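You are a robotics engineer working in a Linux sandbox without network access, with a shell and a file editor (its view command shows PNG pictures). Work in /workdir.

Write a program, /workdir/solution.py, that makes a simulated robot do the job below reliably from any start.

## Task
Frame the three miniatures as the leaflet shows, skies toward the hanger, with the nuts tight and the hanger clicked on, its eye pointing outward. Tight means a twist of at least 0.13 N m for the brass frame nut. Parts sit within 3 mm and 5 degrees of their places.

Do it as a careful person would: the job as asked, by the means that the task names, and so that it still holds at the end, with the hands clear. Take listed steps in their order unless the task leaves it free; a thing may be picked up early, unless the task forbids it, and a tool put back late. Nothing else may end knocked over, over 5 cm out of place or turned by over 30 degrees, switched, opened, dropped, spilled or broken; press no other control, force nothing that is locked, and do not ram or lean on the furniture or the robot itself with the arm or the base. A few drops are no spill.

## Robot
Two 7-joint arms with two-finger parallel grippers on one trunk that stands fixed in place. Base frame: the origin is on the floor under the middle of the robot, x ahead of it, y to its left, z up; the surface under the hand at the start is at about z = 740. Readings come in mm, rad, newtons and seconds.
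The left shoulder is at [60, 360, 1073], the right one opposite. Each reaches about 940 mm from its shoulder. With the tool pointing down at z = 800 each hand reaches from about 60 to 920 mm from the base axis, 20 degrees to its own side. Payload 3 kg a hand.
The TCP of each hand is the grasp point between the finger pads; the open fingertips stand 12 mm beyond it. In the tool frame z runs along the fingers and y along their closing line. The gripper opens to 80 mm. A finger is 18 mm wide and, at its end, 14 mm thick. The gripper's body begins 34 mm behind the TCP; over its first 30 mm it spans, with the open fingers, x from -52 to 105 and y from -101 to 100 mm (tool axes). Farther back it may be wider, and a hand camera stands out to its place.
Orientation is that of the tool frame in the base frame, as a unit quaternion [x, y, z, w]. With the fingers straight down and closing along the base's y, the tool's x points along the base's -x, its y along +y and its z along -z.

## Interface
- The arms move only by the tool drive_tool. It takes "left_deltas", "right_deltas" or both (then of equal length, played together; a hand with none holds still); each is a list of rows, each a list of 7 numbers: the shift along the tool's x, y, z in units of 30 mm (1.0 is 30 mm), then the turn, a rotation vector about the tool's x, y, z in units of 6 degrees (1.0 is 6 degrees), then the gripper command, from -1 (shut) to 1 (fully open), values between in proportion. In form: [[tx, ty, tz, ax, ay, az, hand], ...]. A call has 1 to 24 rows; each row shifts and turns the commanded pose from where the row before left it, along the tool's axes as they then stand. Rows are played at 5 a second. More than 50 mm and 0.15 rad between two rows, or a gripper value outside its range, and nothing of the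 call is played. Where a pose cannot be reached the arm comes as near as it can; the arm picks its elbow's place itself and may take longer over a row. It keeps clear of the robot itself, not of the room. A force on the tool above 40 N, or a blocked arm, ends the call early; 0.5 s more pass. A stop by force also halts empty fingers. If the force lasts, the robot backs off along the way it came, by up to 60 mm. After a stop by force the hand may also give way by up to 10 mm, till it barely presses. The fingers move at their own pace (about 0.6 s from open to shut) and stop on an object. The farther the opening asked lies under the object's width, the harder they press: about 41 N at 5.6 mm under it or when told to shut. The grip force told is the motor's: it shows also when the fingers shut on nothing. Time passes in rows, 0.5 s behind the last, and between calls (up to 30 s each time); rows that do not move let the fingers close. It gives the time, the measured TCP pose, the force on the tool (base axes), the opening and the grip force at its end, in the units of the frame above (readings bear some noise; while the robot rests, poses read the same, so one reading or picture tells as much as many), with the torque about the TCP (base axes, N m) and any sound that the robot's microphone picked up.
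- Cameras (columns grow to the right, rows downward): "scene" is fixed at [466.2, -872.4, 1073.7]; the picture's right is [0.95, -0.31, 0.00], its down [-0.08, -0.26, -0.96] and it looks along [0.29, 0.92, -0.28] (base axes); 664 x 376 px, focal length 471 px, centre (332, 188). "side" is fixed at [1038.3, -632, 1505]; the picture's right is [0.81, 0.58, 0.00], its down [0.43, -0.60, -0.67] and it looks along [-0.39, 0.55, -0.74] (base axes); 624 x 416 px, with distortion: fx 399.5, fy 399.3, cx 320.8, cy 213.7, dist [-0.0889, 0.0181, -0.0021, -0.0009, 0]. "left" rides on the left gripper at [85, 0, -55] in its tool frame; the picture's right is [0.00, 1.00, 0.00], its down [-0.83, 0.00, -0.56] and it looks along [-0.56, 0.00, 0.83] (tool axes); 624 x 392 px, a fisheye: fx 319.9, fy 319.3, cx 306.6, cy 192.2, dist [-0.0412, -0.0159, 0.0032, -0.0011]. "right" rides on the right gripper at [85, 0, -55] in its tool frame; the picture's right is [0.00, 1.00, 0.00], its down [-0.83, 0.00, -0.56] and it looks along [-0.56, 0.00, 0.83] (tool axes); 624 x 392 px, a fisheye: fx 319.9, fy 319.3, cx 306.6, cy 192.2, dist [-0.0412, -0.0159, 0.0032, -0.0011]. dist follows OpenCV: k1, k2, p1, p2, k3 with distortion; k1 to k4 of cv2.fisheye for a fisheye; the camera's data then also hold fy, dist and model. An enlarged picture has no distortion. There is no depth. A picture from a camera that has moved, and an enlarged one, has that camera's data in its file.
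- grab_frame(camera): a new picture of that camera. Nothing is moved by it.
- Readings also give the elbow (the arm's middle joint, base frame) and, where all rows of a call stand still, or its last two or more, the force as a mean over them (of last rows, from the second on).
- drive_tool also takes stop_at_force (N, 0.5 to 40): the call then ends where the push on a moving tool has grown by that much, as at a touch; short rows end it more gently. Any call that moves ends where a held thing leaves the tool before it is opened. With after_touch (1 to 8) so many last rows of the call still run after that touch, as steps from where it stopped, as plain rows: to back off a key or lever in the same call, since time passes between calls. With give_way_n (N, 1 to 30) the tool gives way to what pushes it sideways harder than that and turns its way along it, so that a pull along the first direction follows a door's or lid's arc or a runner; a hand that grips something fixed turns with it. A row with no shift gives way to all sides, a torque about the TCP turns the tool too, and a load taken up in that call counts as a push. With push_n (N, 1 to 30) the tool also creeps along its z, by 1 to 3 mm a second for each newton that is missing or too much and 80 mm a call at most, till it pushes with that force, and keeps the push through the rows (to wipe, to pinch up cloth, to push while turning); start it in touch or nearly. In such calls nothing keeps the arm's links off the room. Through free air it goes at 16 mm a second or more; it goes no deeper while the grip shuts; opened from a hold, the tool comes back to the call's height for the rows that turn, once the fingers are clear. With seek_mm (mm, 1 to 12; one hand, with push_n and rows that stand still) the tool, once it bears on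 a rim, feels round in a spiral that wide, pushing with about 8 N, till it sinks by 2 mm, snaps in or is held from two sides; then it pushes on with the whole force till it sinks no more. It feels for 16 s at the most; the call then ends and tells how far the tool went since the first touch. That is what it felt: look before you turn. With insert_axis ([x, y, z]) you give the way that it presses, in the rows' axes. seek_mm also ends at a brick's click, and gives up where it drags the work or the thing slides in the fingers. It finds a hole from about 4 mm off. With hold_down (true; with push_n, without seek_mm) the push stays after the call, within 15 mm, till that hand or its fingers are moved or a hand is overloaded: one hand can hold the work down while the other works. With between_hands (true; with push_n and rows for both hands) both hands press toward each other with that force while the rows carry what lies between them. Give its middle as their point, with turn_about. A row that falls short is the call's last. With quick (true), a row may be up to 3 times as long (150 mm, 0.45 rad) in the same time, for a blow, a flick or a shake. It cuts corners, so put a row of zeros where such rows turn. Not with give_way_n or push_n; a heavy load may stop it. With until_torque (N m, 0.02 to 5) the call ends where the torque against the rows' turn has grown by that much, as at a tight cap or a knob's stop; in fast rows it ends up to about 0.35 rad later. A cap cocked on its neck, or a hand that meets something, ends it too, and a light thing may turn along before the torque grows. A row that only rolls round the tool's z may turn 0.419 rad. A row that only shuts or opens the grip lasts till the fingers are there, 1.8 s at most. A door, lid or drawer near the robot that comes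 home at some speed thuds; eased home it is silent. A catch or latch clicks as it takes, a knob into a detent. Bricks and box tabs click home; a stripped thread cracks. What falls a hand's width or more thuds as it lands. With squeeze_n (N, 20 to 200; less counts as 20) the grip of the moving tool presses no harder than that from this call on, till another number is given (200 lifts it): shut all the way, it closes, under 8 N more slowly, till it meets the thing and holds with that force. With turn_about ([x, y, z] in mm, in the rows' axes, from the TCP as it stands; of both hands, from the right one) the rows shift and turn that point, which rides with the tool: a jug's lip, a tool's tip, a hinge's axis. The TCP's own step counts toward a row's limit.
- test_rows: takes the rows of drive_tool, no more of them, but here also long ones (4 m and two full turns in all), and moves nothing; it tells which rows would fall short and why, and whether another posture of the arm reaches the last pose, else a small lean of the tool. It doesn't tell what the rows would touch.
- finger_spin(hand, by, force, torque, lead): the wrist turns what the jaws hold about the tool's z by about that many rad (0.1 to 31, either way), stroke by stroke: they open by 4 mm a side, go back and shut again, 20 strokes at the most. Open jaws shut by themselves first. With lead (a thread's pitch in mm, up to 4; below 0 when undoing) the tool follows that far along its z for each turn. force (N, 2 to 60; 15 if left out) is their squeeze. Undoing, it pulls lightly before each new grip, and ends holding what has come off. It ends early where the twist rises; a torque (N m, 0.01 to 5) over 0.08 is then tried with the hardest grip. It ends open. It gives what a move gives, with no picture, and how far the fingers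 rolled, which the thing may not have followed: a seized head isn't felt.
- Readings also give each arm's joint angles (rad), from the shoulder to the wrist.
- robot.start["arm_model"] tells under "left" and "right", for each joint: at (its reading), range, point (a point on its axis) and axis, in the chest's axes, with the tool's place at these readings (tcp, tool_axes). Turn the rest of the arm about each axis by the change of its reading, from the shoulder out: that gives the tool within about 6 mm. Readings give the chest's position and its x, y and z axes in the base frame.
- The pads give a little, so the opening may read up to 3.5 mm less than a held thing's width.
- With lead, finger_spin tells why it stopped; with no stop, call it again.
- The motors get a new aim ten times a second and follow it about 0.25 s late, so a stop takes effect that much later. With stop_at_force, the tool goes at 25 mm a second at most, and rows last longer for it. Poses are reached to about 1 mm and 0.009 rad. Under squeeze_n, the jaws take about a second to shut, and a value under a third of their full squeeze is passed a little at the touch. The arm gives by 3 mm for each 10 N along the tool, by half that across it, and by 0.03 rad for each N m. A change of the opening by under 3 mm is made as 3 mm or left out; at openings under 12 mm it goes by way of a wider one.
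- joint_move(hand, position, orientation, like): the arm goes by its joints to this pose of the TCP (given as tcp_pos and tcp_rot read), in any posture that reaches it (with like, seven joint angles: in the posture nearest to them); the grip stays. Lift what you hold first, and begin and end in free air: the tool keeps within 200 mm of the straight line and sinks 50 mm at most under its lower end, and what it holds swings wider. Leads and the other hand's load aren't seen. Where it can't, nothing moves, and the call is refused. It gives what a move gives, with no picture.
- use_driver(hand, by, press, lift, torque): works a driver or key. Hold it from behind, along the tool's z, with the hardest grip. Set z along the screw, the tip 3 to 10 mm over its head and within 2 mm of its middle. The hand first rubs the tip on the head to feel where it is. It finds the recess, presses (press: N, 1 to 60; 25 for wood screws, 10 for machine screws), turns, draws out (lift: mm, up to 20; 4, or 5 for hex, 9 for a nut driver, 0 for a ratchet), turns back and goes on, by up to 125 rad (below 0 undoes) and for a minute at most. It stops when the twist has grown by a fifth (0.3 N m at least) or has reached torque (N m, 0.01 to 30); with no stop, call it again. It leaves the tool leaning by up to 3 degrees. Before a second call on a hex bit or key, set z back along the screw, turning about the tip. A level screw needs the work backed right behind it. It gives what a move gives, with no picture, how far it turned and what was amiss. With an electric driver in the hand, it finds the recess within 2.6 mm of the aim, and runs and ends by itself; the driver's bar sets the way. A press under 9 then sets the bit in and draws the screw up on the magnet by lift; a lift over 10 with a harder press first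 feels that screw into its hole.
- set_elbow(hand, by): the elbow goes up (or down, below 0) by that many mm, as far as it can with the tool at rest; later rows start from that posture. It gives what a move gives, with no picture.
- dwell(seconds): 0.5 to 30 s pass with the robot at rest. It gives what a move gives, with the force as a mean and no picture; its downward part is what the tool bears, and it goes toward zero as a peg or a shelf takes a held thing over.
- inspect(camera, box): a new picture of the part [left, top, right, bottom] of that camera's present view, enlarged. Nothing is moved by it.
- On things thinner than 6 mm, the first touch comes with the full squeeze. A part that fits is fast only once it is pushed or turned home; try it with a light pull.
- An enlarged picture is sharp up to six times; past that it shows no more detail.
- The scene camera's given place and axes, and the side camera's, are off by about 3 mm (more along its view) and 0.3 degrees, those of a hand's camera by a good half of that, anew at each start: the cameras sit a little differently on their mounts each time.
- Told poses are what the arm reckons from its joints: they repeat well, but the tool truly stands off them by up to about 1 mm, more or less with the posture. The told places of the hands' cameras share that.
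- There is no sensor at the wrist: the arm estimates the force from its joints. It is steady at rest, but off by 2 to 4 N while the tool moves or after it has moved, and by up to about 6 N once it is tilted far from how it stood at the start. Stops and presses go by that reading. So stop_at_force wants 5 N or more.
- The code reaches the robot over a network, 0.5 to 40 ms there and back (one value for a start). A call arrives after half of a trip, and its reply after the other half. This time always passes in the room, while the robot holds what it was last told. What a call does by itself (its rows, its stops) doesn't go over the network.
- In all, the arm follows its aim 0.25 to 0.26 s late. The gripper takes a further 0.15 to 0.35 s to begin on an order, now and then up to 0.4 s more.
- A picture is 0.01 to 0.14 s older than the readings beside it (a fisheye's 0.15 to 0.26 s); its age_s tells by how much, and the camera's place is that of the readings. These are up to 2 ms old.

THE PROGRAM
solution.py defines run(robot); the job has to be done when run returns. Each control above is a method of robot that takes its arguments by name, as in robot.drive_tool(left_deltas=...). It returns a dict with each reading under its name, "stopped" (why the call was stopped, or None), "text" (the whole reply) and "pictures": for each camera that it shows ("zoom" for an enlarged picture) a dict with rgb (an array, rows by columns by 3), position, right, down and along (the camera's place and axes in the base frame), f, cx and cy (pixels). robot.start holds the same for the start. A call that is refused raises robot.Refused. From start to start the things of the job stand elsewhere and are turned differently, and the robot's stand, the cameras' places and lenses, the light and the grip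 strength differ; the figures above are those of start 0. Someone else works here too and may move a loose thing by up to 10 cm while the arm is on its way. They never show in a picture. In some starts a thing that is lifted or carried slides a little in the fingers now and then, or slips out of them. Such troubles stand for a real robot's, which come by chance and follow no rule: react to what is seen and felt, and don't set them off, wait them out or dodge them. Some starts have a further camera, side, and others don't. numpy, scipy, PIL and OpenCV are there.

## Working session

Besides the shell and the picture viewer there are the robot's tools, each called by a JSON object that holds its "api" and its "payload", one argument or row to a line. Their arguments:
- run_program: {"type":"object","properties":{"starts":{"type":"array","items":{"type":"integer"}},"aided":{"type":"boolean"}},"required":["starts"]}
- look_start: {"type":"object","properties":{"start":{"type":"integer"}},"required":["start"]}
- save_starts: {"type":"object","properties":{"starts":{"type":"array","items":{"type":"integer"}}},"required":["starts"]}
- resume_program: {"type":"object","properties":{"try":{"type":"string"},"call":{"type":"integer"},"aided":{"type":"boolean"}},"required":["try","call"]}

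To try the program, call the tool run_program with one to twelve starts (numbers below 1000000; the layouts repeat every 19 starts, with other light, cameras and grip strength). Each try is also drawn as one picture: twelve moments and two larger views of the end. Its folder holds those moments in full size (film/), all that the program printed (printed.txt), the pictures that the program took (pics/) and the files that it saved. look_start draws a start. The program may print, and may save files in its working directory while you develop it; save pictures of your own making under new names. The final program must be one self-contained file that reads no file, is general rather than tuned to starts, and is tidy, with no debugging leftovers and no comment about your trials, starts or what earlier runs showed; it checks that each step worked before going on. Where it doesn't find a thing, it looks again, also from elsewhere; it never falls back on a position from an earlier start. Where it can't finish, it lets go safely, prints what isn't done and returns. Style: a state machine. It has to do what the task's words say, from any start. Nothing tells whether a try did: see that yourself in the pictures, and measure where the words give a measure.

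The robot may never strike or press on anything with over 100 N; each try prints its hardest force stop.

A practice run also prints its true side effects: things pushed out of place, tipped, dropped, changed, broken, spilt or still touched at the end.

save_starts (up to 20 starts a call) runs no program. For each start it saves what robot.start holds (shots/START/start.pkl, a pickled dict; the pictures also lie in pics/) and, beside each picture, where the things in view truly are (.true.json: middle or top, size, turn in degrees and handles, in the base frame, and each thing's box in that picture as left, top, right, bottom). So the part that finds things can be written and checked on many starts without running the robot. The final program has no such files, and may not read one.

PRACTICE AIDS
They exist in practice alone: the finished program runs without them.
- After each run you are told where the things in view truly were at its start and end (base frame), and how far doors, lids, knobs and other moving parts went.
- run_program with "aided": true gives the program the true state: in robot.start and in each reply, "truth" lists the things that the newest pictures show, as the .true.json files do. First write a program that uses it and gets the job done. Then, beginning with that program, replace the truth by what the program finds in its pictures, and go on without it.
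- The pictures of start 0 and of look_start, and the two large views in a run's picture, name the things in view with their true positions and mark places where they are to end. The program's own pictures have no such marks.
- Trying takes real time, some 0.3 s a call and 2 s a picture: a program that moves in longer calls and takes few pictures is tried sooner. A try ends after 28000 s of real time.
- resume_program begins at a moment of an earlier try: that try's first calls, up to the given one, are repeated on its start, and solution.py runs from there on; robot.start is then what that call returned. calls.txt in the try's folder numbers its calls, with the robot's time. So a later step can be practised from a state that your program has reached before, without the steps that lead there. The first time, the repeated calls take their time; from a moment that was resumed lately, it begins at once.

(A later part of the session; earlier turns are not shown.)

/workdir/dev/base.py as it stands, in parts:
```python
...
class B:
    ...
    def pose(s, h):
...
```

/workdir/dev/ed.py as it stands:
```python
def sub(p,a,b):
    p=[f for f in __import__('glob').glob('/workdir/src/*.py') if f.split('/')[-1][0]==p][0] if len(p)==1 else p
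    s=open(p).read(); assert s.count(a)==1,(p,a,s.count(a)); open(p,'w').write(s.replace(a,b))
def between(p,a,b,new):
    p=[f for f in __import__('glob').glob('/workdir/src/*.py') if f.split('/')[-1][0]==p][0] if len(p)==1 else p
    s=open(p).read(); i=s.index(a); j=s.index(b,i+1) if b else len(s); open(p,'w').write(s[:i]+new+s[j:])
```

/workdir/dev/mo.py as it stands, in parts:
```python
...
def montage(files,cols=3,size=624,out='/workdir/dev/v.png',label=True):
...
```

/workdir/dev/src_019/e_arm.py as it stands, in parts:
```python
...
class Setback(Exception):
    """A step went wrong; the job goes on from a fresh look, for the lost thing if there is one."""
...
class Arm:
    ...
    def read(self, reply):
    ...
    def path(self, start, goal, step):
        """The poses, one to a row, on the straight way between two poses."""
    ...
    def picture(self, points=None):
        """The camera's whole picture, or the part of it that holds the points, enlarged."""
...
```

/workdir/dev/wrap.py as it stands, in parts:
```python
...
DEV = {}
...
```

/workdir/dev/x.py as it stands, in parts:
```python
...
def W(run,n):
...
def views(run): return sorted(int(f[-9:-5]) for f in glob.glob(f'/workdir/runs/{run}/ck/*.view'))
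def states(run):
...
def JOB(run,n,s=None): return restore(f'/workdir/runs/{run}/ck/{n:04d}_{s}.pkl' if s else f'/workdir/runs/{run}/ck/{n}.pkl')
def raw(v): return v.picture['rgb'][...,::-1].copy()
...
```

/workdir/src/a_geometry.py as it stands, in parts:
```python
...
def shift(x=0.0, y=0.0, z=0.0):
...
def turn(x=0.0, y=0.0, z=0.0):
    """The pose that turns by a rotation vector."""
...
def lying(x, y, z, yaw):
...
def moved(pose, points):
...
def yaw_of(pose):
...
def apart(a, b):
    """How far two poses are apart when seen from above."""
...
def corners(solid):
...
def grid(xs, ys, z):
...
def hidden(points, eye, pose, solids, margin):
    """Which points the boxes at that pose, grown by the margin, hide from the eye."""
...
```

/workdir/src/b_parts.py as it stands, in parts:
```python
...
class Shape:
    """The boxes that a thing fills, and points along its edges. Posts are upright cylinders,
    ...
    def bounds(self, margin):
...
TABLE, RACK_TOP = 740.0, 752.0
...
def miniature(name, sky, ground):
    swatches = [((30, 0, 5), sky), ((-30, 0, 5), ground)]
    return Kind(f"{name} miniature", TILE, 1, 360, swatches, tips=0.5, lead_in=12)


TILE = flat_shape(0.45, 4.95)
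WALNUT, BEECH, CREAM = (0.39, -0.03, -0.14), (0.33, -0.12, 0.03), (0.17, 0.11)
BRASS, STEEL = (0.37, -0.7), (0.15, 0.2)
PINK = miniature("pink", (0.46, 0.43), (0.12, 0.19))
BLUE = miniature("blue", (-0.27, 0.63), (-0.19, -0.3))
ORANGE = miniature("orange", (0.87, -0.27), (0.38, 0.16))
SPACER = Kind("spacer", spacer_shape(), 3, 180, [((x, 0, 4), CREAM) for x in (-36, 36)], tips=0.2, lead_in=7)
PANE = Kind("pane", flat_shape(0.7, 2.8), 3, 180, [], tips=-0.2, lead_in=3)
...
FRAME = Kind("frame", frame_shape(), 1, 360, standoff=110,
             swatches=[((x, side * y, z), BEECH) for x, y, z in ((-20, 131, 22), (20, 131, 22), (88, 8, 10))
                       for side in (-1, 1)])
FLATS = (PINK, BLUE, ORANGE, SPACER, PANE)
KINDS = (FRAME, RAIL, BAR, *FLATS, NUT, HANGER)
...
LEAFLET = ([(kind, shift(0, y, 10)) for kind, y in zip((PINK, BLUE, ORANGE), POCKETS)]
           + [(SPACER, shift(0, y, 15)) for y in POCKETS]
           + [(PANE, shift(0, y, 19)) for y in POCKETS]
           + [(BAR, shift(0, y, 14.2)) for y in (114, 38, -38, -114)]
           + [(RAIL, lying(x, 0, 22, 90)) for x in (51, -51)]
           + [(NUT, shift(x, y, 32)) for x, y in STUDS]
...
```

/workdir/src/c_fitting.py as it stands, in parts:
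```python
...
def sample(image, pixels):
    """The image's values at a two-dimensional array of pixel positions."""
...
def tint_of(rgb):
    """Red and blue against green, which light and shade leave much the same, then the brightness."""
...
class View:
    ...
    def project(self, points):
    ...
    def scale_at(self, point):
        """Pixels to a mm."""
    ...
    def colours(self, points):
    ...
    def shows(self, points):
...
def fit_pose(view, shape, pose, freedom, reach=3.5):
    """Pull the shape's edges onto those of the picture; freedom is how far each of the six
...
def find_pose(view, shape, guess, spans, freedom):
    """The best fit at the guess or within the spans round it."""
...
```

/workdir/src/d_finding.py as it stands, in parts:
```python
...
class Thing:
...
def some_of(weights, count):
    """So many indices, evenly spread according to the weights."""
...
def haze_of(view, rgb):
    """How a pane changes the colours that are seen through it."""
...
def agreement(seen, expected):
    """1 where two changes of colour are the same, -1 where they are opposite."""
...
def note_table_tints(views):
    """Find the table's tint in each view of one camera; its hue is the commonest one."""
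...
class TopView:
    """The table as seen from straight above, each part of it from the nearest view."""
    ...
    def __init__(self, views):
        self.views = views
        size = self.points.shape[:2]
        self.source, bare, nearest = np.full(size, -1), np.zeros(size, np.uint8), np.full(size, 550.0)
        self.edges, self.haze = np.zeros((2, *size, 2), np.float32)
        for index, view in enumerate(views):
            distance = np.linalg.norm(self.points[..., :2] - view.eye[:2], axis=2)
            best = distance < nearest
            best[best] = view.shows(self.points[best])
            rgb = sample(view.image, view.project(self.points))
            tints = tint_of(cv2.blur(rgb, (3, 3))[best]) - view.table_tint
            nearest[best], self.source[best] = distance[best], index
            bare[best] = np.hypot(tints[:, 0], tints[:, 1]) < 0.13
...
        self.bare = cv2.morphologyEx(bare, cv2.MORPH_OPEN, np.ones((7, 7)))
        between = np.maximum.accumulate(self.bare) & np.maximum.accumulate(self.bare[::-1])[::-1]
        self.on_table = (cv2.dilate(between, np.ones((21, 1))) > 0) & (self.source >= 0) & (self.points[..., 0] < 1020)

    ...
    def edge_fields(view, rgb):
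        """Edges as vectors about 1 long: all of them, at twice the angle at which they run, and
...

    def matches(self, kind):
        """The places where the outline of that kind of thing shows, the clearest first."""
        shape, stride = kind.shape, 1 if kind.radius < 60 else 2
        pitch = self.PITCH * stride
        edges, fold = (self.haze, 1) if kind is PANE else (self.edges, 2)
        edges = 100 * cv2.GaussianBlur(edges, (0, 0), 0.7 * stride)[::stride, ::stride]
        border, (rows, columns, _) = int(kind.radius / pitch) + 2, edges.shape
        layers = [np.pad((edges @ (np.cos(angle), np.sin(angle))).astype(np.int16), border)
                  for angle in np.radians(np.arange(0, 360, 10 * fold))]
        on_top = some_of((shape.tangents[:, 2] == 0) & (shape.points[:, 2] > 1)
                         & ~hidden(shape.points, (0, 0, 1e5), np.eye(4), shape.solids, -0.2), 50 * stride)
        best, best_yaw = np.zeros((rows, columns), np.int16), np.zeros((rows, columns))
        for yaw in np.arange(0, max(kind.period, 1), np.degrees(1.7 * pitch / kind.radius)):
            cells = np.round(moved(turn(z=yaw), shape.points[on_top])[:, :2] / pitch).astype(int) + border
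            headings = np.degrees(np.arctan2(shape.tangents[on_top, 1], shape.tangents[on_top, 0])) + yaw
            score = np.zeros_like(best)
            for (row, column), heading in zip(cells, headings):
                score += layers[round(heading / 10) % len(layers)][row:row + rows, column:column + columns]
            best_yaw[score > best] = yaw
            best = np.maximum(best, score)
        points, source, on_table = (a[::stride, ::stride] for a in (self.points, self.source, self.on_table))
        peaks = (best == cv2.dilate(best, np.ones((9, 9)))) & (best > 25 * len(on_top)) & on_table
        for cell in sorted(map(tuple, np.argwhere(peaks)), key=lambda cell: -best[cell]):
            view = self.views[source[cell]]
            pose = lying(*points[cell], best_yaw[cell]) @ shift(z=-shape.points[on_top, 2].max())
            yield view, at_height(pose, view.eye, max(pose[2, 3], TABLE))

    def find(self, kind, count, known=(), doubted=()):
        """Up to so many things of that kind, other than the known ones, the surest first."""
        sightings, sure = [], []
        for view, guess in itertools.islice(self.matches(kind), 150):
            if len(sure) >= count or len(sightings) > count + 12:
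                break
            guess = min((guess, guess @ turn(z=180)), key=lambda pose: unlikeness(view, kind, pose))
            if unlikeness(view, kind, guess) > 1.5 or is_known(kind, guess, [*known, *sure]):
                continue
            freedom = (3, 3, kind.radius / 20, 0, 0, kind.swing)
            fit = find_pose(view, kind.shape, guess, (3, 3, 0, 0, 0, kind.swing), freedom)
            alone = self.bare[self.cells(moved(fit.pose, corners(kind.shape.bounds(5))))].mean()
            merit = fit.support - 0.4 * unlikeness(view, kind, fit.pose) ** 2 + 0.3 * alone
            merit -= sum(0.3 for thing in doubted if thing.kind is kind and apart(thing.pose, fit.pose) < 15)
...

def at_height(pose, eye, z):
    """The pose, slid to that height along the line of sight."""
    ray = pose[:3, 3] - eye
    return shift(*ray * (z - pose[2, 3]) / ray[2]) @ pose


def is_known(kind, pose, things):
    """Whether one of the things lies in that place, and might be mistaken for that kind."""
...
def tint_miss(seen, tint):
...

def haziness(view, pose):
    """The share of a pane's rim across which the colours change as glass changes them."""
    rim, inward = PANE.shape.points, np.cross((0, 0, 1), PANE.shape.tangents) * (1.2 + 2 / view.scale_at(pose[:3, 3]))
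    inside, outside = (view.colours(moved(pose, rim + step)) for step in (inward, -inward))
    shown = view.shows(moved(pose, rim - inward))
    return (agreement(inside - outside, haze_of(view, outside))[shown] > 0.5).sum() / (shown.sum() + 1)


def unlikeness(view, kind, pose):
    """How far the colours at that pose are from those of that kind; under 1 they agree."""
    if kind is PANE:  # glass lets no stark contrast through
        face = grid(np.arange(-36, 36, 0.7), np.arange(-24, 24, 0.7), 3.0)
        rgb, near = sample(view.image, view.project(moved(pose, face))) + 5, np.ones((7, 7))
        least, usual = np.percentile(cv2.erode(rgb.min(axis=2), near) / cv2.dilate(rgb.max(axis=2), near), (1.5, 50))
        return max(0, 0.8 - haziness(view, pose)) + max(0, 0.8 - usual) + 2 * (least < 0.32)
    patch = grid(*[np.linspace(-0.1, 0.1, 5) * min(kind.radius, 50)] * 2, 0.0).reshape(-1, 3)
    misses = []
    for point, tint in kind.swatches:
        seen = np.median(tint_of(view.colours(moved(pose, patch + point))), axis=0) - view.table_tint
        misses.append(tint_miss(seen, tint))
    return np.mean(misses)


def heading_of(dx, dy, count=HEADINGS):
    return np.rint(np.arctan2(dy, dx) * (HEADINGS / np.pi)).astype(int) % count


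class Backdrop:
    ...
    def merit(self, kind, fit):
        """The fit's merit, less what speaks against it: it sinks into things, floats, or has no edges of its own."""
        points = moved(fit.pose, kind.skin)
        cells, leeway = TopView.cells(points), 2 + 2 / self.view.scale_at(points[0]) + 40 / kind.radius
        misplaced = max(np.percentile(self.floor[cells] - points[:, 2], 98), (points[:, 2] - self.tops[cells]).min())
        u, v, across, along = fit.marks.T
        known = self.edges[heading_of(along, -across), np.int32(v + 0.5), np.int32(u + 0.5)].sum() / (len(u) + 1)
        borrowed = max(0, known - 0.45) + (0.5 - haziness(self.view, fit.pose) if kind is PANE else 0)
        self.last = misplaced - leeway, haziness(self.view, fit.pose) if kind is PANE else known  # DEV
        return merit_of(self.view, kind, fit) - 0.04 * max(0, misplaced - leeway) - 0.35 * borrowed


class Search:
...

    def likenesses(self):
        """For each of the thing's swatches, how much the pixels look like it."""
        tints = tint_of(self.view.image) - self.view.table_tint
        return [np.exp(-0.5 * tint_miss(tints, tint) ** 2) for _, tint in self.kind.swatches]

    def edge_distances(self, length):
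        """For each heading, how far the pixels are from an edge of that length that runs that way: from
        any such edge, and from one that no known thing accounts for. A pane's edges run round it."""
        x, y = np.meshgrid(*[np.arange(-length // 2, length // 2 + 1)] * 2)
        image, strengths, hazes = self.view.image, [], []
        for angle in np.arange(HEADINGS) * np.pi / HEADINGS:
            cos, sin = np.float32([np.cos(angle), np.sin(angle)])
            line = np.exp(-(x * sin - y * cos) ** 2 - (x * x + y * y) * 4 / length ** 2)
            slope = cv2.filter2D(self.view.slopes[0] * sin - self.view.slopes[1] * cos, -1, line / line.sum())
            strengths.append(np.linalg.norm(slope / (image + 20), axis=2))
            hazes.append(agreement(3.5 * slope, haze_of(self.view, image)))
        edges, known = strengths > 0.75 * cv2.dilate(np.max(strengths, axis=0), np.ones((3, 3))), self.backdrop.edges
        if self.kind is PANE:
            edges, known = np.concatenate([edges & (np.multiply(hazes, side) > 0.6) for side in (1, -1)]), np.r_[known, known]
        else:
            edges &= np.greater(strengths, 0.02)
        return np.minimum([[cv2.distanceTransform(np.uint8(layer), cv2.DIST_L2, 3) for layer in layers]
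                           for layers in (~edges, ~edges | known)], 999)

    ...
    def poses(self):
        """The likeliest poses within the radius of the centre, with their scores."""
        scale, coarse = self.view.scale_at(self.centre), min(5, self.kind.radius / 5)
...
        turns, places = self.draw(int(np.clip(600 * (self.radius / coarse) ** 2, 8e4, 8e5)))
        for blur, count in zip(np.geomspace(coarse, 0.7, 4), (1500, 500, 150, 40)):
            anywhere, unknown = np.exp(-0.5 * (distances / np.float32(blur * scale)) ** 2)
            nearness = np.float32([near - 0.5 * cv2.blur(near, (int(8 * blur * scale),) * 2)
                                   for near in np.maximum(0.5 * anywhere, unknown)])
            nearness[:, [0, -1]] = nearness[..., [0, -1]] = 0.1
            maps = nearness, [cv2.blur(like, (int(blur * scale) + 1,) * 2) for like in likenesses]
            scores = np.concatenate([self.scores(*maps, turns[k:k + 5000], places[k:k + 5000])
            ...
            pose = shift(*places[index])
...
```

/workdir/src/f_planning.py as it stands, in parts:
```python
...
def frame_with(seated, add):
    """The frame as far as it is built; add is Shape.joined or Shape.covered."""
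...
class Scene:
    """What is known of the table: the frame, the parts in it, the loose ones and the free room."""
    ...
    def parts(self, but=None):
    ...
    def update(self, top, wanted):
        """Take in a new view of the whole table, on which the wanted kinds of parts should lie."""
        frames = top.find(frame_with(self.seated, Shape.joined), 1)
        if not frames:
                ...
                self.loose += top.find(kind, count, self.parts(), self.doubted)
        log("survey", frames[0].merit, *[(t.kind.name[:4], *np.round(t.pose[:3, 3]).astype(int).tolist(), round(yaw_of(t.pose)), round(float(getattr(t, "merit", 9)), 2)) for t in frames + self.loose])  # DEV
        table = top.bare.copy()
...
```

View /workdir/dev/v.png

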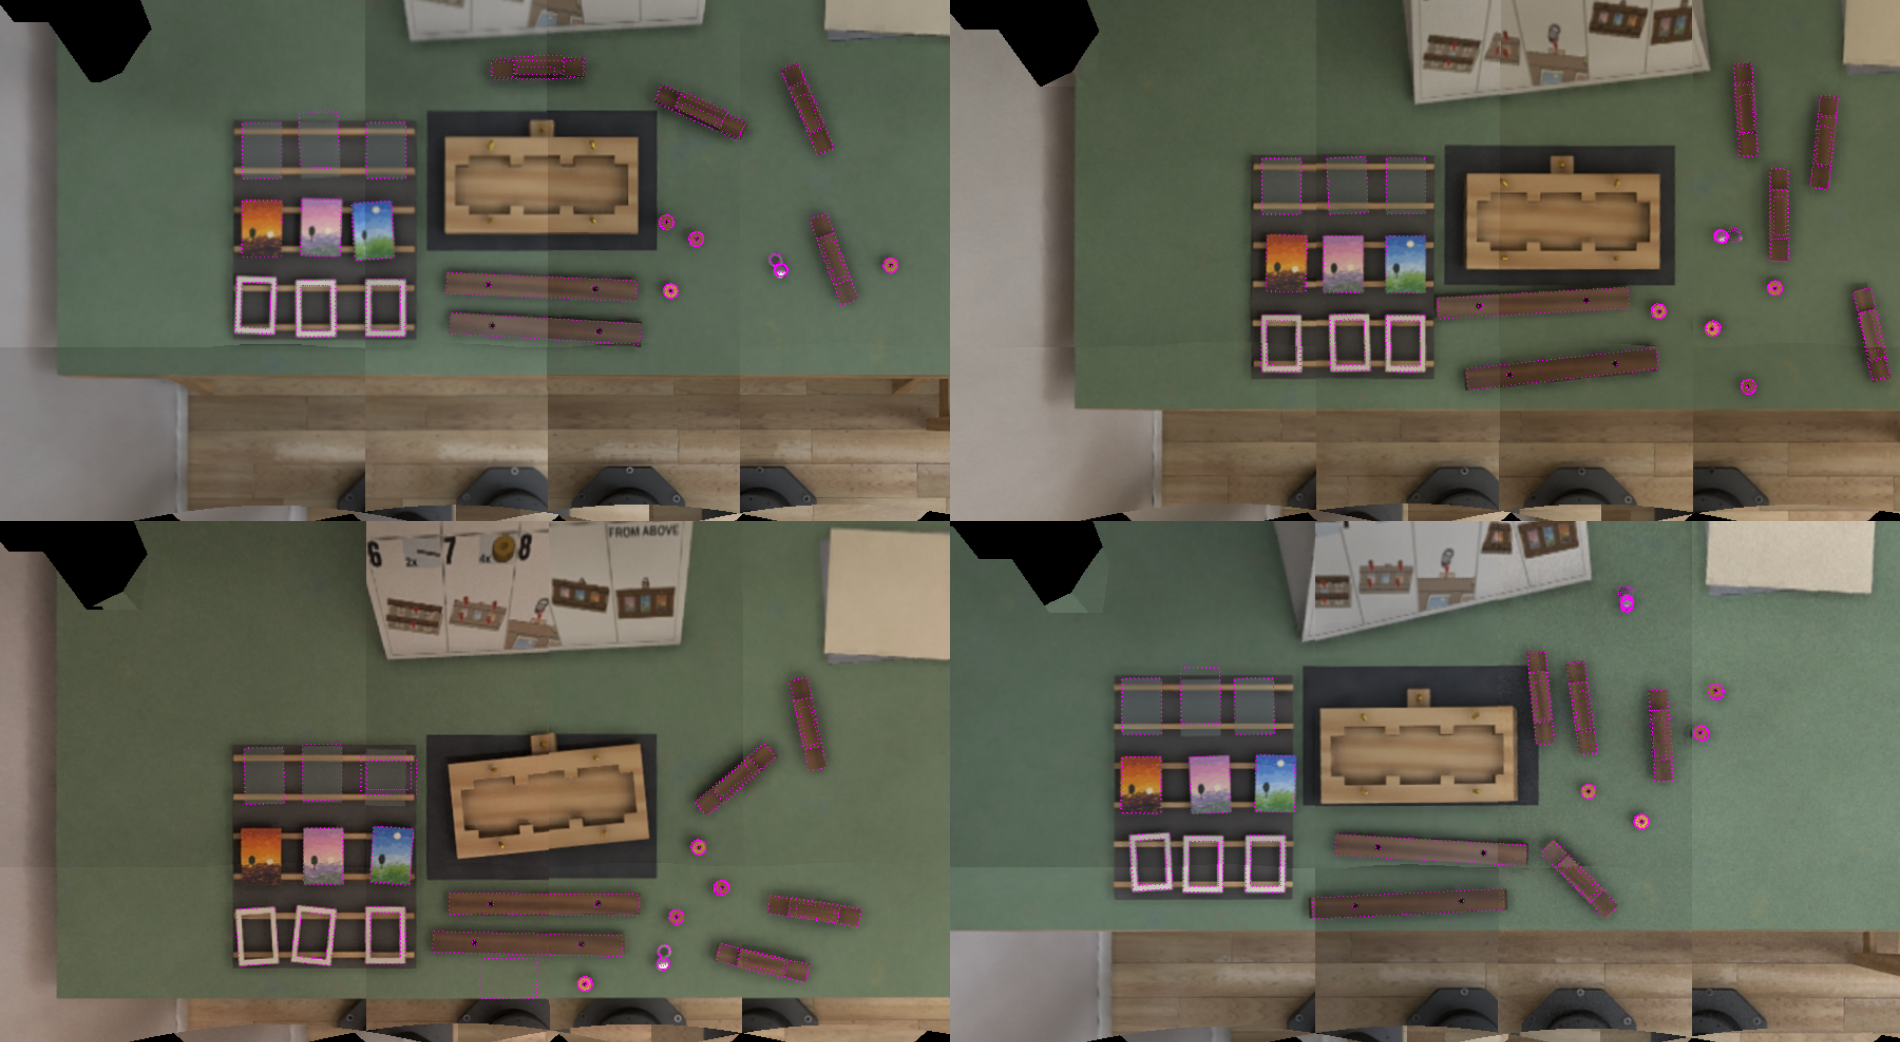

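```bash
cd /workdir && export OMP_NUM_THREADS=1 && cat > /tmp/a.py <<'E'
exec(open('/workdir/dev/x.py').read())
import collections; T=collections.defaultdict(list)
for d in sorted(glob.glob('/workdir/runs/01[679]_*')):
    r=os.path.basename(d)
    st=[s for s in states(r) if s[1]=='survey'][0]; vs=[W(r,n) for n in st[2]]; note_table_tints(vs[:4]); note_table_tints(vs[4:])
    for t in JOB(r,st[3]).scene.loose:
        if t.kind is PANE: continue
        v=min(vs,key=lambda v:np.linalg.norm(v.eye-t.eye)); k=t.kind
        patch = grid(*[np.linspace(-0.1, 0.1, 5) * min(k.radius, 50)*(.4 if k is SPACER else 1)] * 2, 0.0).reshape(-1, 3)
        T[k.name].append([np.median(tint_of(v.colours(moved(t.pose, patch + p))), axis=0) - v.table_tint for p,_ in k.swatches])
        if r=='017_start16' and k is ORANGE:
            print(T[k.name][-1],t.pose[:3,3],unlikeness(v,k,t.pose),fit_pose(v,k.shape,t.pose,(1,1,1,0,0,1)).support)
            top=TopView(vs); print([(i,round(yaw_of(g)),round(unlikeness(w,k,g),2),round(unlikeness(w,k,g@turn(z=180)),2)) for i,(w,g) in enumerate(itertools.islice(top.matches(k),150)) if apart(g,t.pose)<15])
for k,v in T.items(): print(k[:6],[ (np.median(v,0)[i].round(2).tolist(),np.std(v,0)[i].round(2).tolist()) for i in range(min(2,len(v[0])))])
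E
python3 /tmp/a.py | sed 's/\([0-9]\.[0-9][0-9]\)[0-9]*/\1/g'
```

```text
[array([ 0.7 , -0.65, -0.01], dtype=float32), array([ 0.17,  0.14, -0.22], dtype=float32)] [525.53 486.58 748.95] 1.13 0.81
[(31, -90, np.float64(3.38), np.float64(1.04)), (41, -179, np.float64(1.65), np.float64(1.53))]
rail [([0.36, 0.00, -0.07], [0.03, 0.05, 0.02]), ([0.37, -0.00, -0.09], [0.03, 0.05, 0.02])]
bar [([0.40, -0.03, -0.14], [0.02, 0.03, 0.02]), ([0.40, -0.05, -0.14], [0.02, 0.03, 0.02])]
pink m [([0.44, 0.43, 0.03], [0.00, 0.00, 0.01]), ([0.11, 0.15, 0.03], [0.05, 0.05, 0.01])]
blue m [([-0.21, 0.61, 0.01], [0.01, 0.01, 0.01]), ([-0.20, -0.30, 0.05], [0.05, 0.05, 0.01])]
orange [([0.86, -0.28, -0.10], [0.02, 0.07, 0.02]), ([0.37, 0.14, -0.18], [0.05, 0.07, 0.02])]
spacer [([0.17, 0.11, 0.15], [0.00, 0.00, 0.11]), ([0.17, 0.10, 0.15], [0.00, 0.00, 0.03])]
nut [([0.34, -0.68, 0.0], [0.02, 0.03, 0.07]), ([0.34, -0.67, -0.01], [0.01, 0.03, 0.07])]
hanger [([0.15, 0.18, 0.03], [0.01, 0.01, 0.07])]
```

```bash
cd /workdir && export OMP_NUM_THREADS=1 && cat > /tmp/e.py <<'E'
exec(open('dev/ed.py').read())
between('d','        self.source, bare, nearest','        between = np.maximum','''        self.source, nearest = np.full(size, -1), np.full(size, 550.0)
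        self.tints, self.edges, self.haze = (np.zeros((*size, depth), np.float32) for depth in (3, 2, 2))
        for index, view in enumerate(views):
            distance = np.linalg.norm(self.points[..., :2] - view.eye[:2], axis=2)
            best = distance < nearest
            best[best] = view.shows(self.points[best])
            rgb = sample(view.image, view.project(self.points))
            nearest[best], self.source[best] = distance[best], index
            self.tints[best] = tint_of(cv2.blur(rgb, (3, 3))[best]) - view.table_tint
            self.edges[best], self.haze[best] = (layer[best] for layer in self.edge_fields(view, rgb))
        bare = (np.linalg.norm(self.tints[..., :2], axis=2) < 0.13) & (self.source >= 0)
        self.bare = cv2.morphologyEx(np.uint8(bare), cv2.MORPH_OPEN, np.ones((7, 7)))
''')
between('d','    def matches','def at_height','''    def matches(self, kind):
        """The places where the outline and the colours of that kind of thing show, the clearest first."""
        shape, stride = kind.shape, 1 if kind.radius < 60 else 2
        pitch, count = self.PITCH * stride, 50 * stride
        on_top = some_of((shape.tangents[:, 2] == 0) & (shape.points[:, 2] > 1)
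                         & ~hidden(shape.points, (0, 0, 1e5), np.eye(4), shape.solids, -0.2), count)
        marks = [*(point for point, _ in kind.swatches), *shape.points[on_top]]
        edges, fold = (self.haze, 1) if kind is PANE else (self.edges, 2)
        edges = 100 * cv2.GaussianBlur(edges, (0, 0), 0.7 * stride)[::stride, ::stride]
        border, (rows, columns, _) = int(kind.radius / pitch) + 2, edges.shape
        layers = [np.pad(np.int16(edges @ (np.cos(angle), np.sin(angle))), border)
                  for angle in np.radians(np.arange(0, 360, 10 * fold))]
        colours = [np.pad(np.int16(40 * count / len(kind.swatches) * cv2.blur(likeness, (3, 3))), border)
                   for likeness in likenesses(self.tints[::stride, ::stride], kind)]
        best, best_yaw = np.zeros((rows, columns), np.int16), np.zeros((rows, columns))
        for yaw in np.arange(0, max(kind.period, 1), np.degrees(1.7 * pitch / kind.radius)):
            cells = np.round(moved(turn(z=yaw), marks)[:, :2] / pitch).astype(int) + border
            headings = np.degrees(np.arctan2(shape.tangents[on_top, 1], shape.tangents[on_top, 0])) + yaw
            score = np.zeros_like(best)
            for (row, column), layer in zip(cells, colours + [layers[round(h / 10) % len(layers)] for h in headings]):
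                score += layer[row:row + rows, column:column + columns]
            best_yaw[score > best] = yaw
            best = np.maximum(best, score)
        points, source, on_table = (a[::stride, ::stride] for a in (self.points, self.source, self.on_table))
        peaks = (best == cv2.dilate(best, np.ones((9, 9)))) & (best > 25 * count) & on_table
        for cell in sorted(map(tuple, np.argwhere(peaks)), key=lambda cell: -best[cell]):
            view = self.views[source[cell]]
            pose = lying(*points[cell], best_yaw[cell]) @ shift(z=-shape.points[on_top, 2].max())
            yield view, at_height(pose, view.eye, max(pose[2, 3], TABLE))

    def sightings(self, kind, count, known, doubted):
        """What may be things of that kind, as (merit, thing); it goes on till so many are sure."""
        found = []
        for view, guess in itertools.islice(self.matches(kind), 100):
            sure = [thing for merit, thing in found if merit > 0.88]
            if len(sure) >= count or len(found) > count + 12:
                break
            if unlikeness(view, kind, guess) > 1.5 or is_known(kind, guess, [*known, *sure]):
                continue
            freedom = (3, 3, kind.radius / 20, 0, 0, kind.swing)
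            fit = find_pose(view, kind.shape, guess, (3, 3, 0, 0, 0, kind.swing), freedom)
            thing = Thing(kind, fit.pose, view.eye)
            alone = self.bare[self.cells(moved(fit.pose, corners(kind.shape.bounds(5))))].mean() ** 3
            merit = fit.support - 0.4 * unlikeness(view, kind, fit.pose) ** 2 + 0.2 * alone
            found.append((merit - 0.3 * count_near(thing, doubted), thing))
        return found

    def find(self, wanted, known=(), doubted=()):
        """The likeliest things of the wanted kinds, other than the known ones."""
        found, sightings = [], []
        for kind in dict.fromkeys(wanted):
            sightings += self.sightings(kind, wanted.count(kind), known, doubted)
        for merit, thing in sorted(sightings, key=lambda sighting: -sighting[0]):
            is_missing = sum(other.kind is thing.kind for other in found) < wanted.count(thing.kind)
            if merit > 0.2 and is_missing and not is_known(thing.kind, thing.pose, [*known, *found]):
                found.append(thing)
                thing.merit = merit  # DEV
        return found


def count_near(thing, others):
    return sum(other.kind is thing.kind and apart(other.pose, thing.pose) < 15 for other in others)


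''')
between('d','    def likenesses','    def edge_distances','')
sub('d','''def haziness''','''def likenesses(tints, kind):
    """For each of the kind's swatches, how much the tints look like it."""
    return [np.exp(-0.5 * tint_miss(tints, tint) ** 2) for _, tint in kind.swatches]


def haziness''')
sub('d','''        distances, likenesses = self.edge_distances(2 * int(scale * coarse)), self.likenesses()
''','''        distances = self.edge_distances(2 * int(scale * coarse))
        colours = likenesses(tint_of(self.view.image) - self.view.table_tint, self.kind)
''')
sub('d','for like in likenesses]','for like in colours]')
sub('d','np.linspace(-0.1, 0.1, 5) * min(kind.radius, 50)','np.linspace(-0.1, 0.1, 5) * min(kind.radius, 35)')
between('f','        frames = top.find','        log("survey"','''        frames = top.find([frame_with(self.seated, Shape.joined)])
        if not frames:
            raise Setback("the frame is not to be seen")
        self.frame, self.loose = replace(frames[0], kind=FRAME), [thing for thing in self.loose if thing.astray]
        for thing in self.loose:
            wanted.remove(thing.kind)
        self.loose += top.find(wanted, self.parts(), self.doubted)
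''')
sub('b','swatches = [((30, 0, 5), sky), ((-30, 0, 5), ground)]','swatches = [((x, y, 5), tint) for x, tint in ((30, sky), (-30, ground)) for y in (-15, 15)]')
sub('b','(0.17, 0.11)','(0.17, 0.11, 0.15)')
sub('b','(-0.27, 0.63)','(-0.23, 0.62)')
E
python3 /tmp/e.py; cat > dev/tsv.py <<'E'
exec(open('/workdir/dev/x.py').read())
import collections; T=collections.defaultdict(list); F=collections.defaultdict(list)
runs=[os.path.basename(d) for d in sorted(glob.glob('/workdir/runs/'+(sys.argv[2] if len(sys.argv)>2 else '01[679]')+'_*'))][int(sys.argv[1])::2]
log=lambda *a:None; t0=time.time()
for r in runs:
    st=[s for s in states(r) if s[1]=='survey'][0]; vs=[W(r,n) for n in st[2]]; note_table_tints(vs[:4]); note_table_tints(vs[4:])
    top=TopView(vs); old=JOB(r,st[3]).scene; s=Scene(); s.update(top,[k for k,_ in LEAFLET]+list(KINDS[1:]))
    truth=[x for v in vs+[W(r,n) for n in views(r)[10:12]] for x in v.picture.get('truth') or []]
    for k in KINDS:
        got=[t for t in [s.frame]+s.loose if t.kind is k]
        for i,t in enumerate(got):
            tr=[x['centre'] for x in truth if k.name.split()[0] in x['name'] and k in FLATS] or [o.pose[:3,3] for o in [old.frame]+old.loose if o.kind is k]
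            ok=any(np.hypot(*(c-t.pose[:3,3])[:2])<10 for c in tr)
            (T if ok else F)[k.name].append(round(float(t.merit),2))
            if not ok and i<k.count: print(r,'differs',k.name,t.pose[:3,3],round(t.merit,2))
        if len(got)<k.count: print(r,'lacks',k.name)
for k in KINDS:
    if T[k.name]: print(k.name[:6],'T',sorted(T[k.name])[:3],round(np.median(T[k.name]),2),'F',sorted(F[k.name])[-3:])
print((time.time()-t0)/len(runs))
E
(python3 dev/tsv.py 0 > /tmp/c0 2>&1 &  python3 dev/tsv.py 1 > /tmp/c1 2>&1; wait); cat /tmp/c0 /tmp/c1
```

```text
Traceback (most recent call last):
  File "/workdir/dev/tsv.py", line 14, in <module>
    (T if ok else F)[k.name].append(round(float(t.merit),2))
                                                ^^^^^^^
AttributeError: 'Thing' object has no attribute 'merit'
Traceback (most recent call last):
  File "/workdir/dev/tsv.py", line 14, in <module>
    (T if ok else F)[k.name].append(round(float(t.merit),2))
                                                ^^^^^^^
AttributeError: 'Thing' object has no attribute 'merit'
```

```bash
cd /workdir && export OMP_NUM_THREADS=1 && sed -i 's/    for k in KINDS:$/    for k in KINDS[1:]:/' dev/tsv.py; (python3 dev/tsv.py 0 > /tmp/c0 2>&1 &  python3 dev/tsv.py 1 > /tmp/c1 2>&1; wait); cat /tmp/c0 /tmp/c1
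```

```text
016_start38 differs pane [818.47 207.75 755.52] 0.71
016_start41 lacks blue miniature
016_start41 differs pane [666.86 366.31 753.86] 0.95
016_start56 differs pink miniature [774.24 340.4  745.95] 0.38
016_start56 differs pane [665.24 351.41 755.91] 0.99
017_start15 differs spacer [574.72 309.08 750.56] 0.44
017_start3 lacks blue miniature
017_start3 differs pane [666.22 367.37 755.  ] 0.94
017_start5 differs spacer [515.74 420.22 755.29] 0.79
019_start11 differs pane [792.22 415.41 750.27] 0.74
019_start14 lacks blue miniature
019_start14 differs pane [669.22 372.94 754.84] 0.94
019_start23 differs blue miniature [514.32 410.1  747.4 ] 0.52
019_start23 differs pane [515.29 421.77 754.94] 0.98
019_start6 lacks blue miniature
019_start6 differs pane [665.2  371.71 755.57] 0.95
rail T [0.83, 0.84, 0.87] 1.07 F [0.42, 0.42, 0.48]
bar T [0.73, 0.74, 0.81] 0.97 F [0.44]
pink m T [0.79, 0.85, 0.85] 0.93 F [0.49, 0.5, 0.51]
blue m T [0.8, 0.83, 0.91] 0.93 F [0.52]
orange T [0.58, 0.71, 0.71] 0.78 F [0.3, 0.42, 0.48]
spacer T [0.36, 0.37, 0.96] 1.0 F [0.54, 0.55, 0.79]
pane T [0.66, 0.67, 0.69] 0.79 F [0.95, 0.98, 0.99]
nut T [0.87, 0.88, 0.89] 1.06 F [0.36, 0.38, 0.39]
hanger T [0.65, 0.67, 0.68] 0.78 F [0.44, 0.47, 0.51]
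28.179022535681725
016_start43 differs spacer [503.83 459.31 750.32] 0.61
016_start43 differs spacer [497.22 306.96 752.71] 0.51
016_start91 differs hanger [ 654.74 -225.28  741.78] 0.6
017_start24 differs spacer [517.1  470.88 757.9 ] 0.8
017_start24 differs spacer [525.77 422.13 756.53] 0.59
017_start24 differs spacer [502.6  426.96 754.22] 0.53
017_start4 differs pink miniature [630.3  569.84 747.81] 0.38
017_start4 differs blue miniature [513.57 410.19 747.68] 0.35
017_start4 differs pane [513.64 517.9  755.92] 0.99
017_start4 differs pane [514.58 421.81 755.14] 0.98
017_start8 differs spacer [493.02 569.72 756.96] 0.67
017_start8 differs spacer [ 928.45 -421.09  751.88] 0.45
019_start8 differs spacer [493.63 570.01 755.14] 0.59
019_start8 differs spacer [ 928.43 -421.25  751.85] 0.46
rail T [0.9, 0.92, 0.93] 1.08 F [0.38, 0.39, 0.5]
bar T [0.7, 0.74, 0.76] 0.96 F []
pink m T [0.79, 0.85, 0.87] 0.93 F [0.55, 0.56, 0.59]
blue m T [0.82, 0.83, 0.87] 0.92 F [0.35]
orange T [0.57, 0.6, 0.69] 0.78 F [0.38, 0.38, 0.39]
spacer T [0.4, 0.41, 0.43] 1.0 F [0.61, 0.67, 0.8]
pane T [0.68, 0.71, 0.73] 0.8 F [0.72, 0.98, 0.99]
nut T [0.82, 0.9, 0.91] 1.05 F [0.35, 0.37, 0.37]
hanger T [0.44, 0.56, 0.64] 0.7 F [0.47, 0.49, 0.6]
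27.172196745872498
```

```bash
cd /workdir && export OMP_NUM_THREADS=1 && cat > /tmp/a.py <<'E'
exec(open('/workdir/dev/x.py').read())
ims=[]
for r in ('016_start43','017_start8','017_start24'):
    st=[s for s in states(r) if s[1]=='survey'][0]; vs=[W(r,n) for n in st[2]]; note_table_tints(vs[:4]); note_table_tints(vs[4:])
    top=TopView(vs); k=SPACER
    for v,g in itertools.islice(top.matches(k),4):
        fit = find_pose(v, k.shape, g, (3, 3, 0, 0, 0, k.swing), (3, 3, k.radius / 20, 0, 0, k.swing))
        print(r,g[:3,3],round(unlikeness(v,k,g),2),fit.pose[:3,3],round(fit.support,2),round(unlikeness(v,k,fit.pose),2),(tint_of(v.colours(moved(fit.pose,[(-36,0,4),(36,0,4),(0,24.5,4)])))-v.table_tint).round(2).tolist())
    im=raw(v); c=v.project(g[:3,3]).astype(int); ims.append(im[max(0,c[1]-100):c[1]+100,max(0,c[0]-150):c[0]+150])
montage(ims,3,600)
E
python3 /tmp/a.py | sed 's/\([0-9]\.[0-9][0-9]\)[0-9]*/\1/g'
```

```text
016_start43 [497.5 331.5 750.1] 1.26 [498.11 330.43 752.96] 0.98 1.25 [[0.17, 0.10, 0.15], [0.17, 0.14, -0.15], [0.18, 0.10, 0.17]]
016_start43 [503.5 411.  750.1] 1.19 [504.18 410.56 752.06] 1.0 1.17 [[0.18, 0.12, -0.11], [0.17, 0.10, 0.18], [0.18, 0.10, 0.17]]
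016_start43 [505.  486.  750.1] 1.14 [504.55 484.89 750.33] 1.0 1.12 [[0.17, 0.10, 0.17], [0.18, 0.14, -0.12], [0.17, 0.10, 0.17]]
016_start43 [508.  342.  750.1] 1.26 [508.8  342.41 748.58] 0.64 1.27 [[0.18, 0.10, 0.17], [0.15, 0.15, -0.17], [0.15, 0.14, -0.18]]
017_start8 [505.  583.5 750.1] 1.34 [505.84 582.87 752.39] 1.0 1.33 [[0.18, 0.14, -0.18], [0.18, 0.10, 0.15], [0.17, 0.10, 0.14]]
017_start8 [502.  421.5 750.1] 1.21 [503.33 421.1  753.32] 1.0 1.18 [[0.17, 0.14, -0.15], [0.17, 0.10, 0.15], [0.17, 0.10, 0.15]]
017_start8 [502.  510.  750.1] 1.25 [502.78 508.85 751.29] 1.0 1.23 [[0.17, 0.15, -0.15], [0.17, 0.10, 0.14], [0.17, 0.10, 0.14]]
017_start8 [506.5 570.  750.1] 0.25 [508.64 569.49 756.85] 0.6 0.3 [[0.18, 0.10, 0.14], [0.17, 0.10, 0.14], [0.17, 0.14, -0.20]]
017_start24 [497.5 330.  750.1] 1.47 [498.77 329.99 752.28] 0.88 1.55 [[0.17, 0.11, -0.23], [0.17, 0.11, 0.17], [0.17, 0.11, 0.15]]
017_start24 [502.  409.5 750.1] 1.48 [503.26 409.57 752.26] 1.0 1.47 [[0.18, 0.15, -0.21], [0.17, 0.11, 0.15], [0.17, 0.12, 0.12]]
017_start24 [505.  484.5 750.1] 1.62 [504.32 483.89 749.84] 1.0 1.58 [[0.15, 0.12, 0.14], [0.18, 0.15, -0.23], [0.15, 0.11, 0.14]]
017_start24 [517.  471.  750.1] 0.34 [517.1  470.88 757.9 ] 0.84 0.3 [[0.15, 0.12, 0.14], [0.15, 0.12, 0.14], [0.18, 0.15, -0.28]]
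```

View /workdir/dev/v.png

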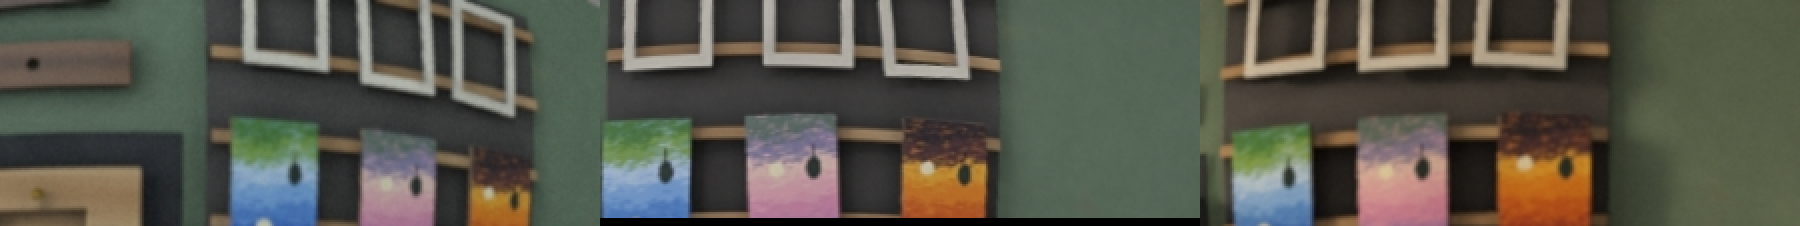

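```bash
cd /workdir && export OMP_NUM_THREADS=1 && cat > /tmp/e.py <<'E'
exec(open('dev/ed.py').read())
between('d','    patch = grid(*','def heading_of','''    patch = grid(*[np.linspace(-0.1, 0.1, 5) * min(kind.radius, 35)] * 2, 0.0).reshape(-1, 3)
    patches = [(moved(pose, patch + point), tint) for point, tint in kind.swatches]
    return np.mean([tint_miss(np.median(tint_of(view.colours(points)), axis=0) - view.table_tint, tint)
                    for points, tint in patches if view.shows(points).mean() > 0.5] or 1)


''')
sub('d','''            distance = np.linalg.norm(self.points[..., :2] - view.eye[:2], axis=2)
''','''            pixels = view.project(self.points)
            margin = np.minimum(pixels, view.size - pixels).min(axis=2)
            distance = np.linalg.norm(self.points[..., :2] - view.eye[:2], axis=2) + 5 * np.maximum(0, 50 - margin)
''')
sub('d','rgb = sample(view.image, view.project(self.points))','rgb = sample(view.image, pixels)')
E
python3 /tmp/e.py; cat > /tmp/a.py <<'E'
exec(open('/workdir/dev/x.py').read())
def st3(view,pose):
    face = grid(np.arange(-36, 36, 0.7), np.arange(-24, 24, 0.7), 3.0)
    rgb, near = sample(view.image, view.project(moved(pose, face))) + 5, np.ones((7, 7))
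    ratio=cv2.erode(rgb.min(axis=2), near) / cv2.dilate(rgb.max(axis=2), near)
    rim, inward = PANE.shape.points, np.cross((0, 0, 1), PANE.shape.tangents) * (1.2 + 2 / view.scale_at(pose[:3, 3]))
    i, o = (view.colours(moved(pose, rim + step)) for step in (inward, -inward))
    a=agreement(i-o,haze_of(view,o)); d=i-o; h=haze_of(view,o); cs=np.linalg.norm((d-h)-(d-h).mean(1,keepdims=True),axis=1)
    return [*np.percentile(ratio,(1.5,50)),(a>.5).mean(),(a>.7).mean(),((a>.5)&(cs<12)).mean(),((a>.5)&(cs<8)).mean()]
import collections; T=collections.defaultdict(list)
for d in sorted(glob.glob('/workdir/runs/01[69]_*')):
    r=os.path.basename(d)
    st=[s for s in states(r) if s[1]=='survey'][0]; vs=[W(r,n) for n in st[2]]; note_table_tints(vs[:4]); note_table_tints(vs[4:])
    for t in JOB(r,st[3]).scene.loose:
        if t.kind in FLATS: T[t.kind.name].append(st3(min(vs,key=lambda v:np.linalg.norm(v.eye-t.eye)),t.pose))
for r,n,p in pickle.load(open('/workdir/dev/panes.pkl','rb')):
    if abs(p[2,3]-752)>3: print(r,n,np.round(st3(W(r,n),p),2))
    else: T['close'].append(st3(W(r,n),p))
for n in (344,342,338,336): print(n,np.round(st3(W('019_start6',n),lying(731,181,764,1)),2))
for k,v in T.items(): print(k[:6],*np.percentile(v,(5,50,95),axis=0).T.round(2))
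E
python3 /tmp/a.py
```

```text
019_start21 344 [0.45 0.68 0.74 0.61 0.67 0.58]
019_start21 358 [0.76 0.8  0.9  0.88 0.9  0.9 ]
019_start23 213 [0.44 0.51 0.53 0.08 0.36 0.33]
019_start45 301 [0.53 0.71 0.67 0.52 0.59 0.53]
019_start51 250 [0.51 0.63 0.81 0.2  0.6  0.55]
019_start54 252 [0.64 0.88 1.   0.99 1.   0.99]
019_start54 290 [0.48 0.7  0.99 0.93 0.96 0.95]
344 [0.46 0.61 0.5  0.37 0.46 0.37]
342 [0.44 0.6  0.78 0.59 0.71 0.53]
338 [0.47 0.62 0.78 0.68 0.73 0.63]
336 [0.47 0.64 0.74 0.56 0.73 0.69]
pink m [0.24 0.3  0.35] [0.67 0.7  0.73] [0.7  0.92 0.98] [0.32 0.38 0.64] [0.   0.26 0.31] [0.   0.25 0.28]
blue m [0.27 0.33 0.36] [0.48 0.52 0.54] [0.77 0.85 0.92] [0.33 0.46 0.56] [0.   0.02 0.05] [0.   0.   0.02]
orange [0.14 0.19 0.23] [0.19 0.25 0.28] [0.41 0.58 0.73] [0.09 0.11 0.42] [0.   0.   0.03] [0. 0. 0.]
spacer [0.17 0.24 0.31] [0.52 0.58 0.79] [0.21 0.47 0.79] [0.   0.   0.01] [0.   0.01 0.52] [0.   0.   0.08]
pane [0.48 0.54 0.62] [0.79 0.86 0.91] [0.78 1.   1.  ] [0.75 0.96 1.  ] [0.58 0.99 1.  ] [0.58 0.98 1.  ]
close [0.5  0.55 0.62] [0.79 0.83 0.9 ] [0.84 0.9  0.91] [0.77 0.88 0.9 ] [0.84 0.9  0.91] [0.79 0.89 0.9 ]
```

```bash
cd /workdir && export OMP_NUM_THREADS=1 && cat > /tmp/e.py <<'E'
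exec(open('dev/ed.py').read())
between('d','    shown = view.shows(moved(pose, rim - inward))','def unlikeness','''    seen, expected, shown = inside - outside, haze_of(view, outside), view.shows(moved(pose, rim - inward))
    hazy = (agreement(seen, expected) > 0.5) & (np.ptp(seen - expected, axis=1) < 18)
    return (hazy & shown).sum() / (shown.sum() + 1)


''')
sub('d','2 * (least < 0.32)','14 * max(0, 0.42 - least)')
sub('d','(0.5 - haziness(self.view','(0.4 - haziness(self.view')
E
python3 /tmp/e.py; (python3 dev/tsv.py 0 > /tmp/c0 2>&1 &  python3 dev/tsv.py 1 > /tmp/c1 2>&1; wait); cat /tmp/c0 /tmp/c1; cat dev/trep.py
```

```text
019_start11 differs pane [792.22 415.41 750.27] 0.74
rail T [0.88, 0.92, 0.93] 1.08 F [0.42, 0.48, 0.52]
bar T [0.73, 0.74, 0.81] 0.96 F []
pink m T [0.92, 0.92, 0.92] 0.94 F [0.47, 0.5, 0.51]
blue m T [0.91, 0.91, 0.92] 0.93 F []
orange T [0.71, 0.71, 0.72] 0.78 F [0.3, 0.39, 0.42]
spacer T [0.96, 0.96, 0.96] 1.0 F [0.47, 0.54, 0.55]
pane T [0.64, 0.66, 0.69] 0.79 F [0.61, 0.74, 0.75]
nut T [0.87, 0.88, 0.89] 1.09 F [0.38, 0.39, 0.42]
hanger T [0.65, 0.66, 0.67] 0.78 F [0.44, 0.47, 0.47]
28.590655222535133
016_start55 differs pane [557.77 140.46 751.63] 0.68
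016_start91 differs hanger [ 654.74 -225.28  741.78] 0.6
rail T [0.9, 0.95, 0.97] 1.09 F [0.39, 0.4, 0.42]
bar T [0.7, 0.74, 0.76] 0.96 F [0.23]
pink m T [0.91, 0.92, 0.92] 0.94 F [0.55, 0.56, 0.59]
blue m T [0.88, 0.9, 0.91] 0.92 F []
orange T [0.69, 0.71, 0.75] 0.81 F [0.38, 0.38, 0.39]
spacer T [0.93, 0.95, 0.96] 1.0 F [0.52, 0.53, 0.56]
pane T [0.66, 0.71, 0.73] 0.79 F [0.59, 0.59, 0.68]
nut T [0.82, 0.91, 0.91] 1.1 F [0.37, 0.37, 0.42]
hanger T [0.44, 0.56, 0.64] 0.7 F [0.46, 0.49, 0.6]
27.822845429182053
exec(open('/workdir/dev/x.py').read())
import collections; D=collections.defaultdict(list)
def log(*a):
    if a[0] in('frame','post','held'): D[a[0],s,K].append((round(a[1],2),r,n))
    if a[0]=='check': D['check',s,K].append((round(a[2],2),r,n)); D['u',s,K].append((-round(float(a[5]),2),r,n))
    if a[0]=='calibrate': D['cal','',''].append((round(a[2],2),r,n))
def mv(a,*x,**k):
    if Q: a.pose=W(r,Q[0]).picture['tool']
Job.let_go=Job.travel=lambda j,*a:mv(j.arm); Arm.move=mv
def look(a,p=None):
    v=W(r,Q.pop(0)); a.pose,a.gap=v.picture['tool'],v.picture['gap']; return v
Arm.look=look; Arm.picture=lambda a,p=None:look(a).picture
for r in eval(sys.argv[1]):
    for n,s,Q,nx in states(r):
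        if s in('align','check','draw_frame','prepare') and Q:
            J=JOB(r,n,s); K=(J.step[0].name[-6:] if s in('align','check') else '')
            try: getattr(J,s)()
            except Setback as e: pass
            except IndexError: pass
for k in sorted(D):
  if k[0]=='check': print(k,[a[0] for a in sorted(D[k])[:3]],np.median([a[0] for a in D[k]]).round(2),min(D[k])[1][-2:],min(D[k])[2])
```

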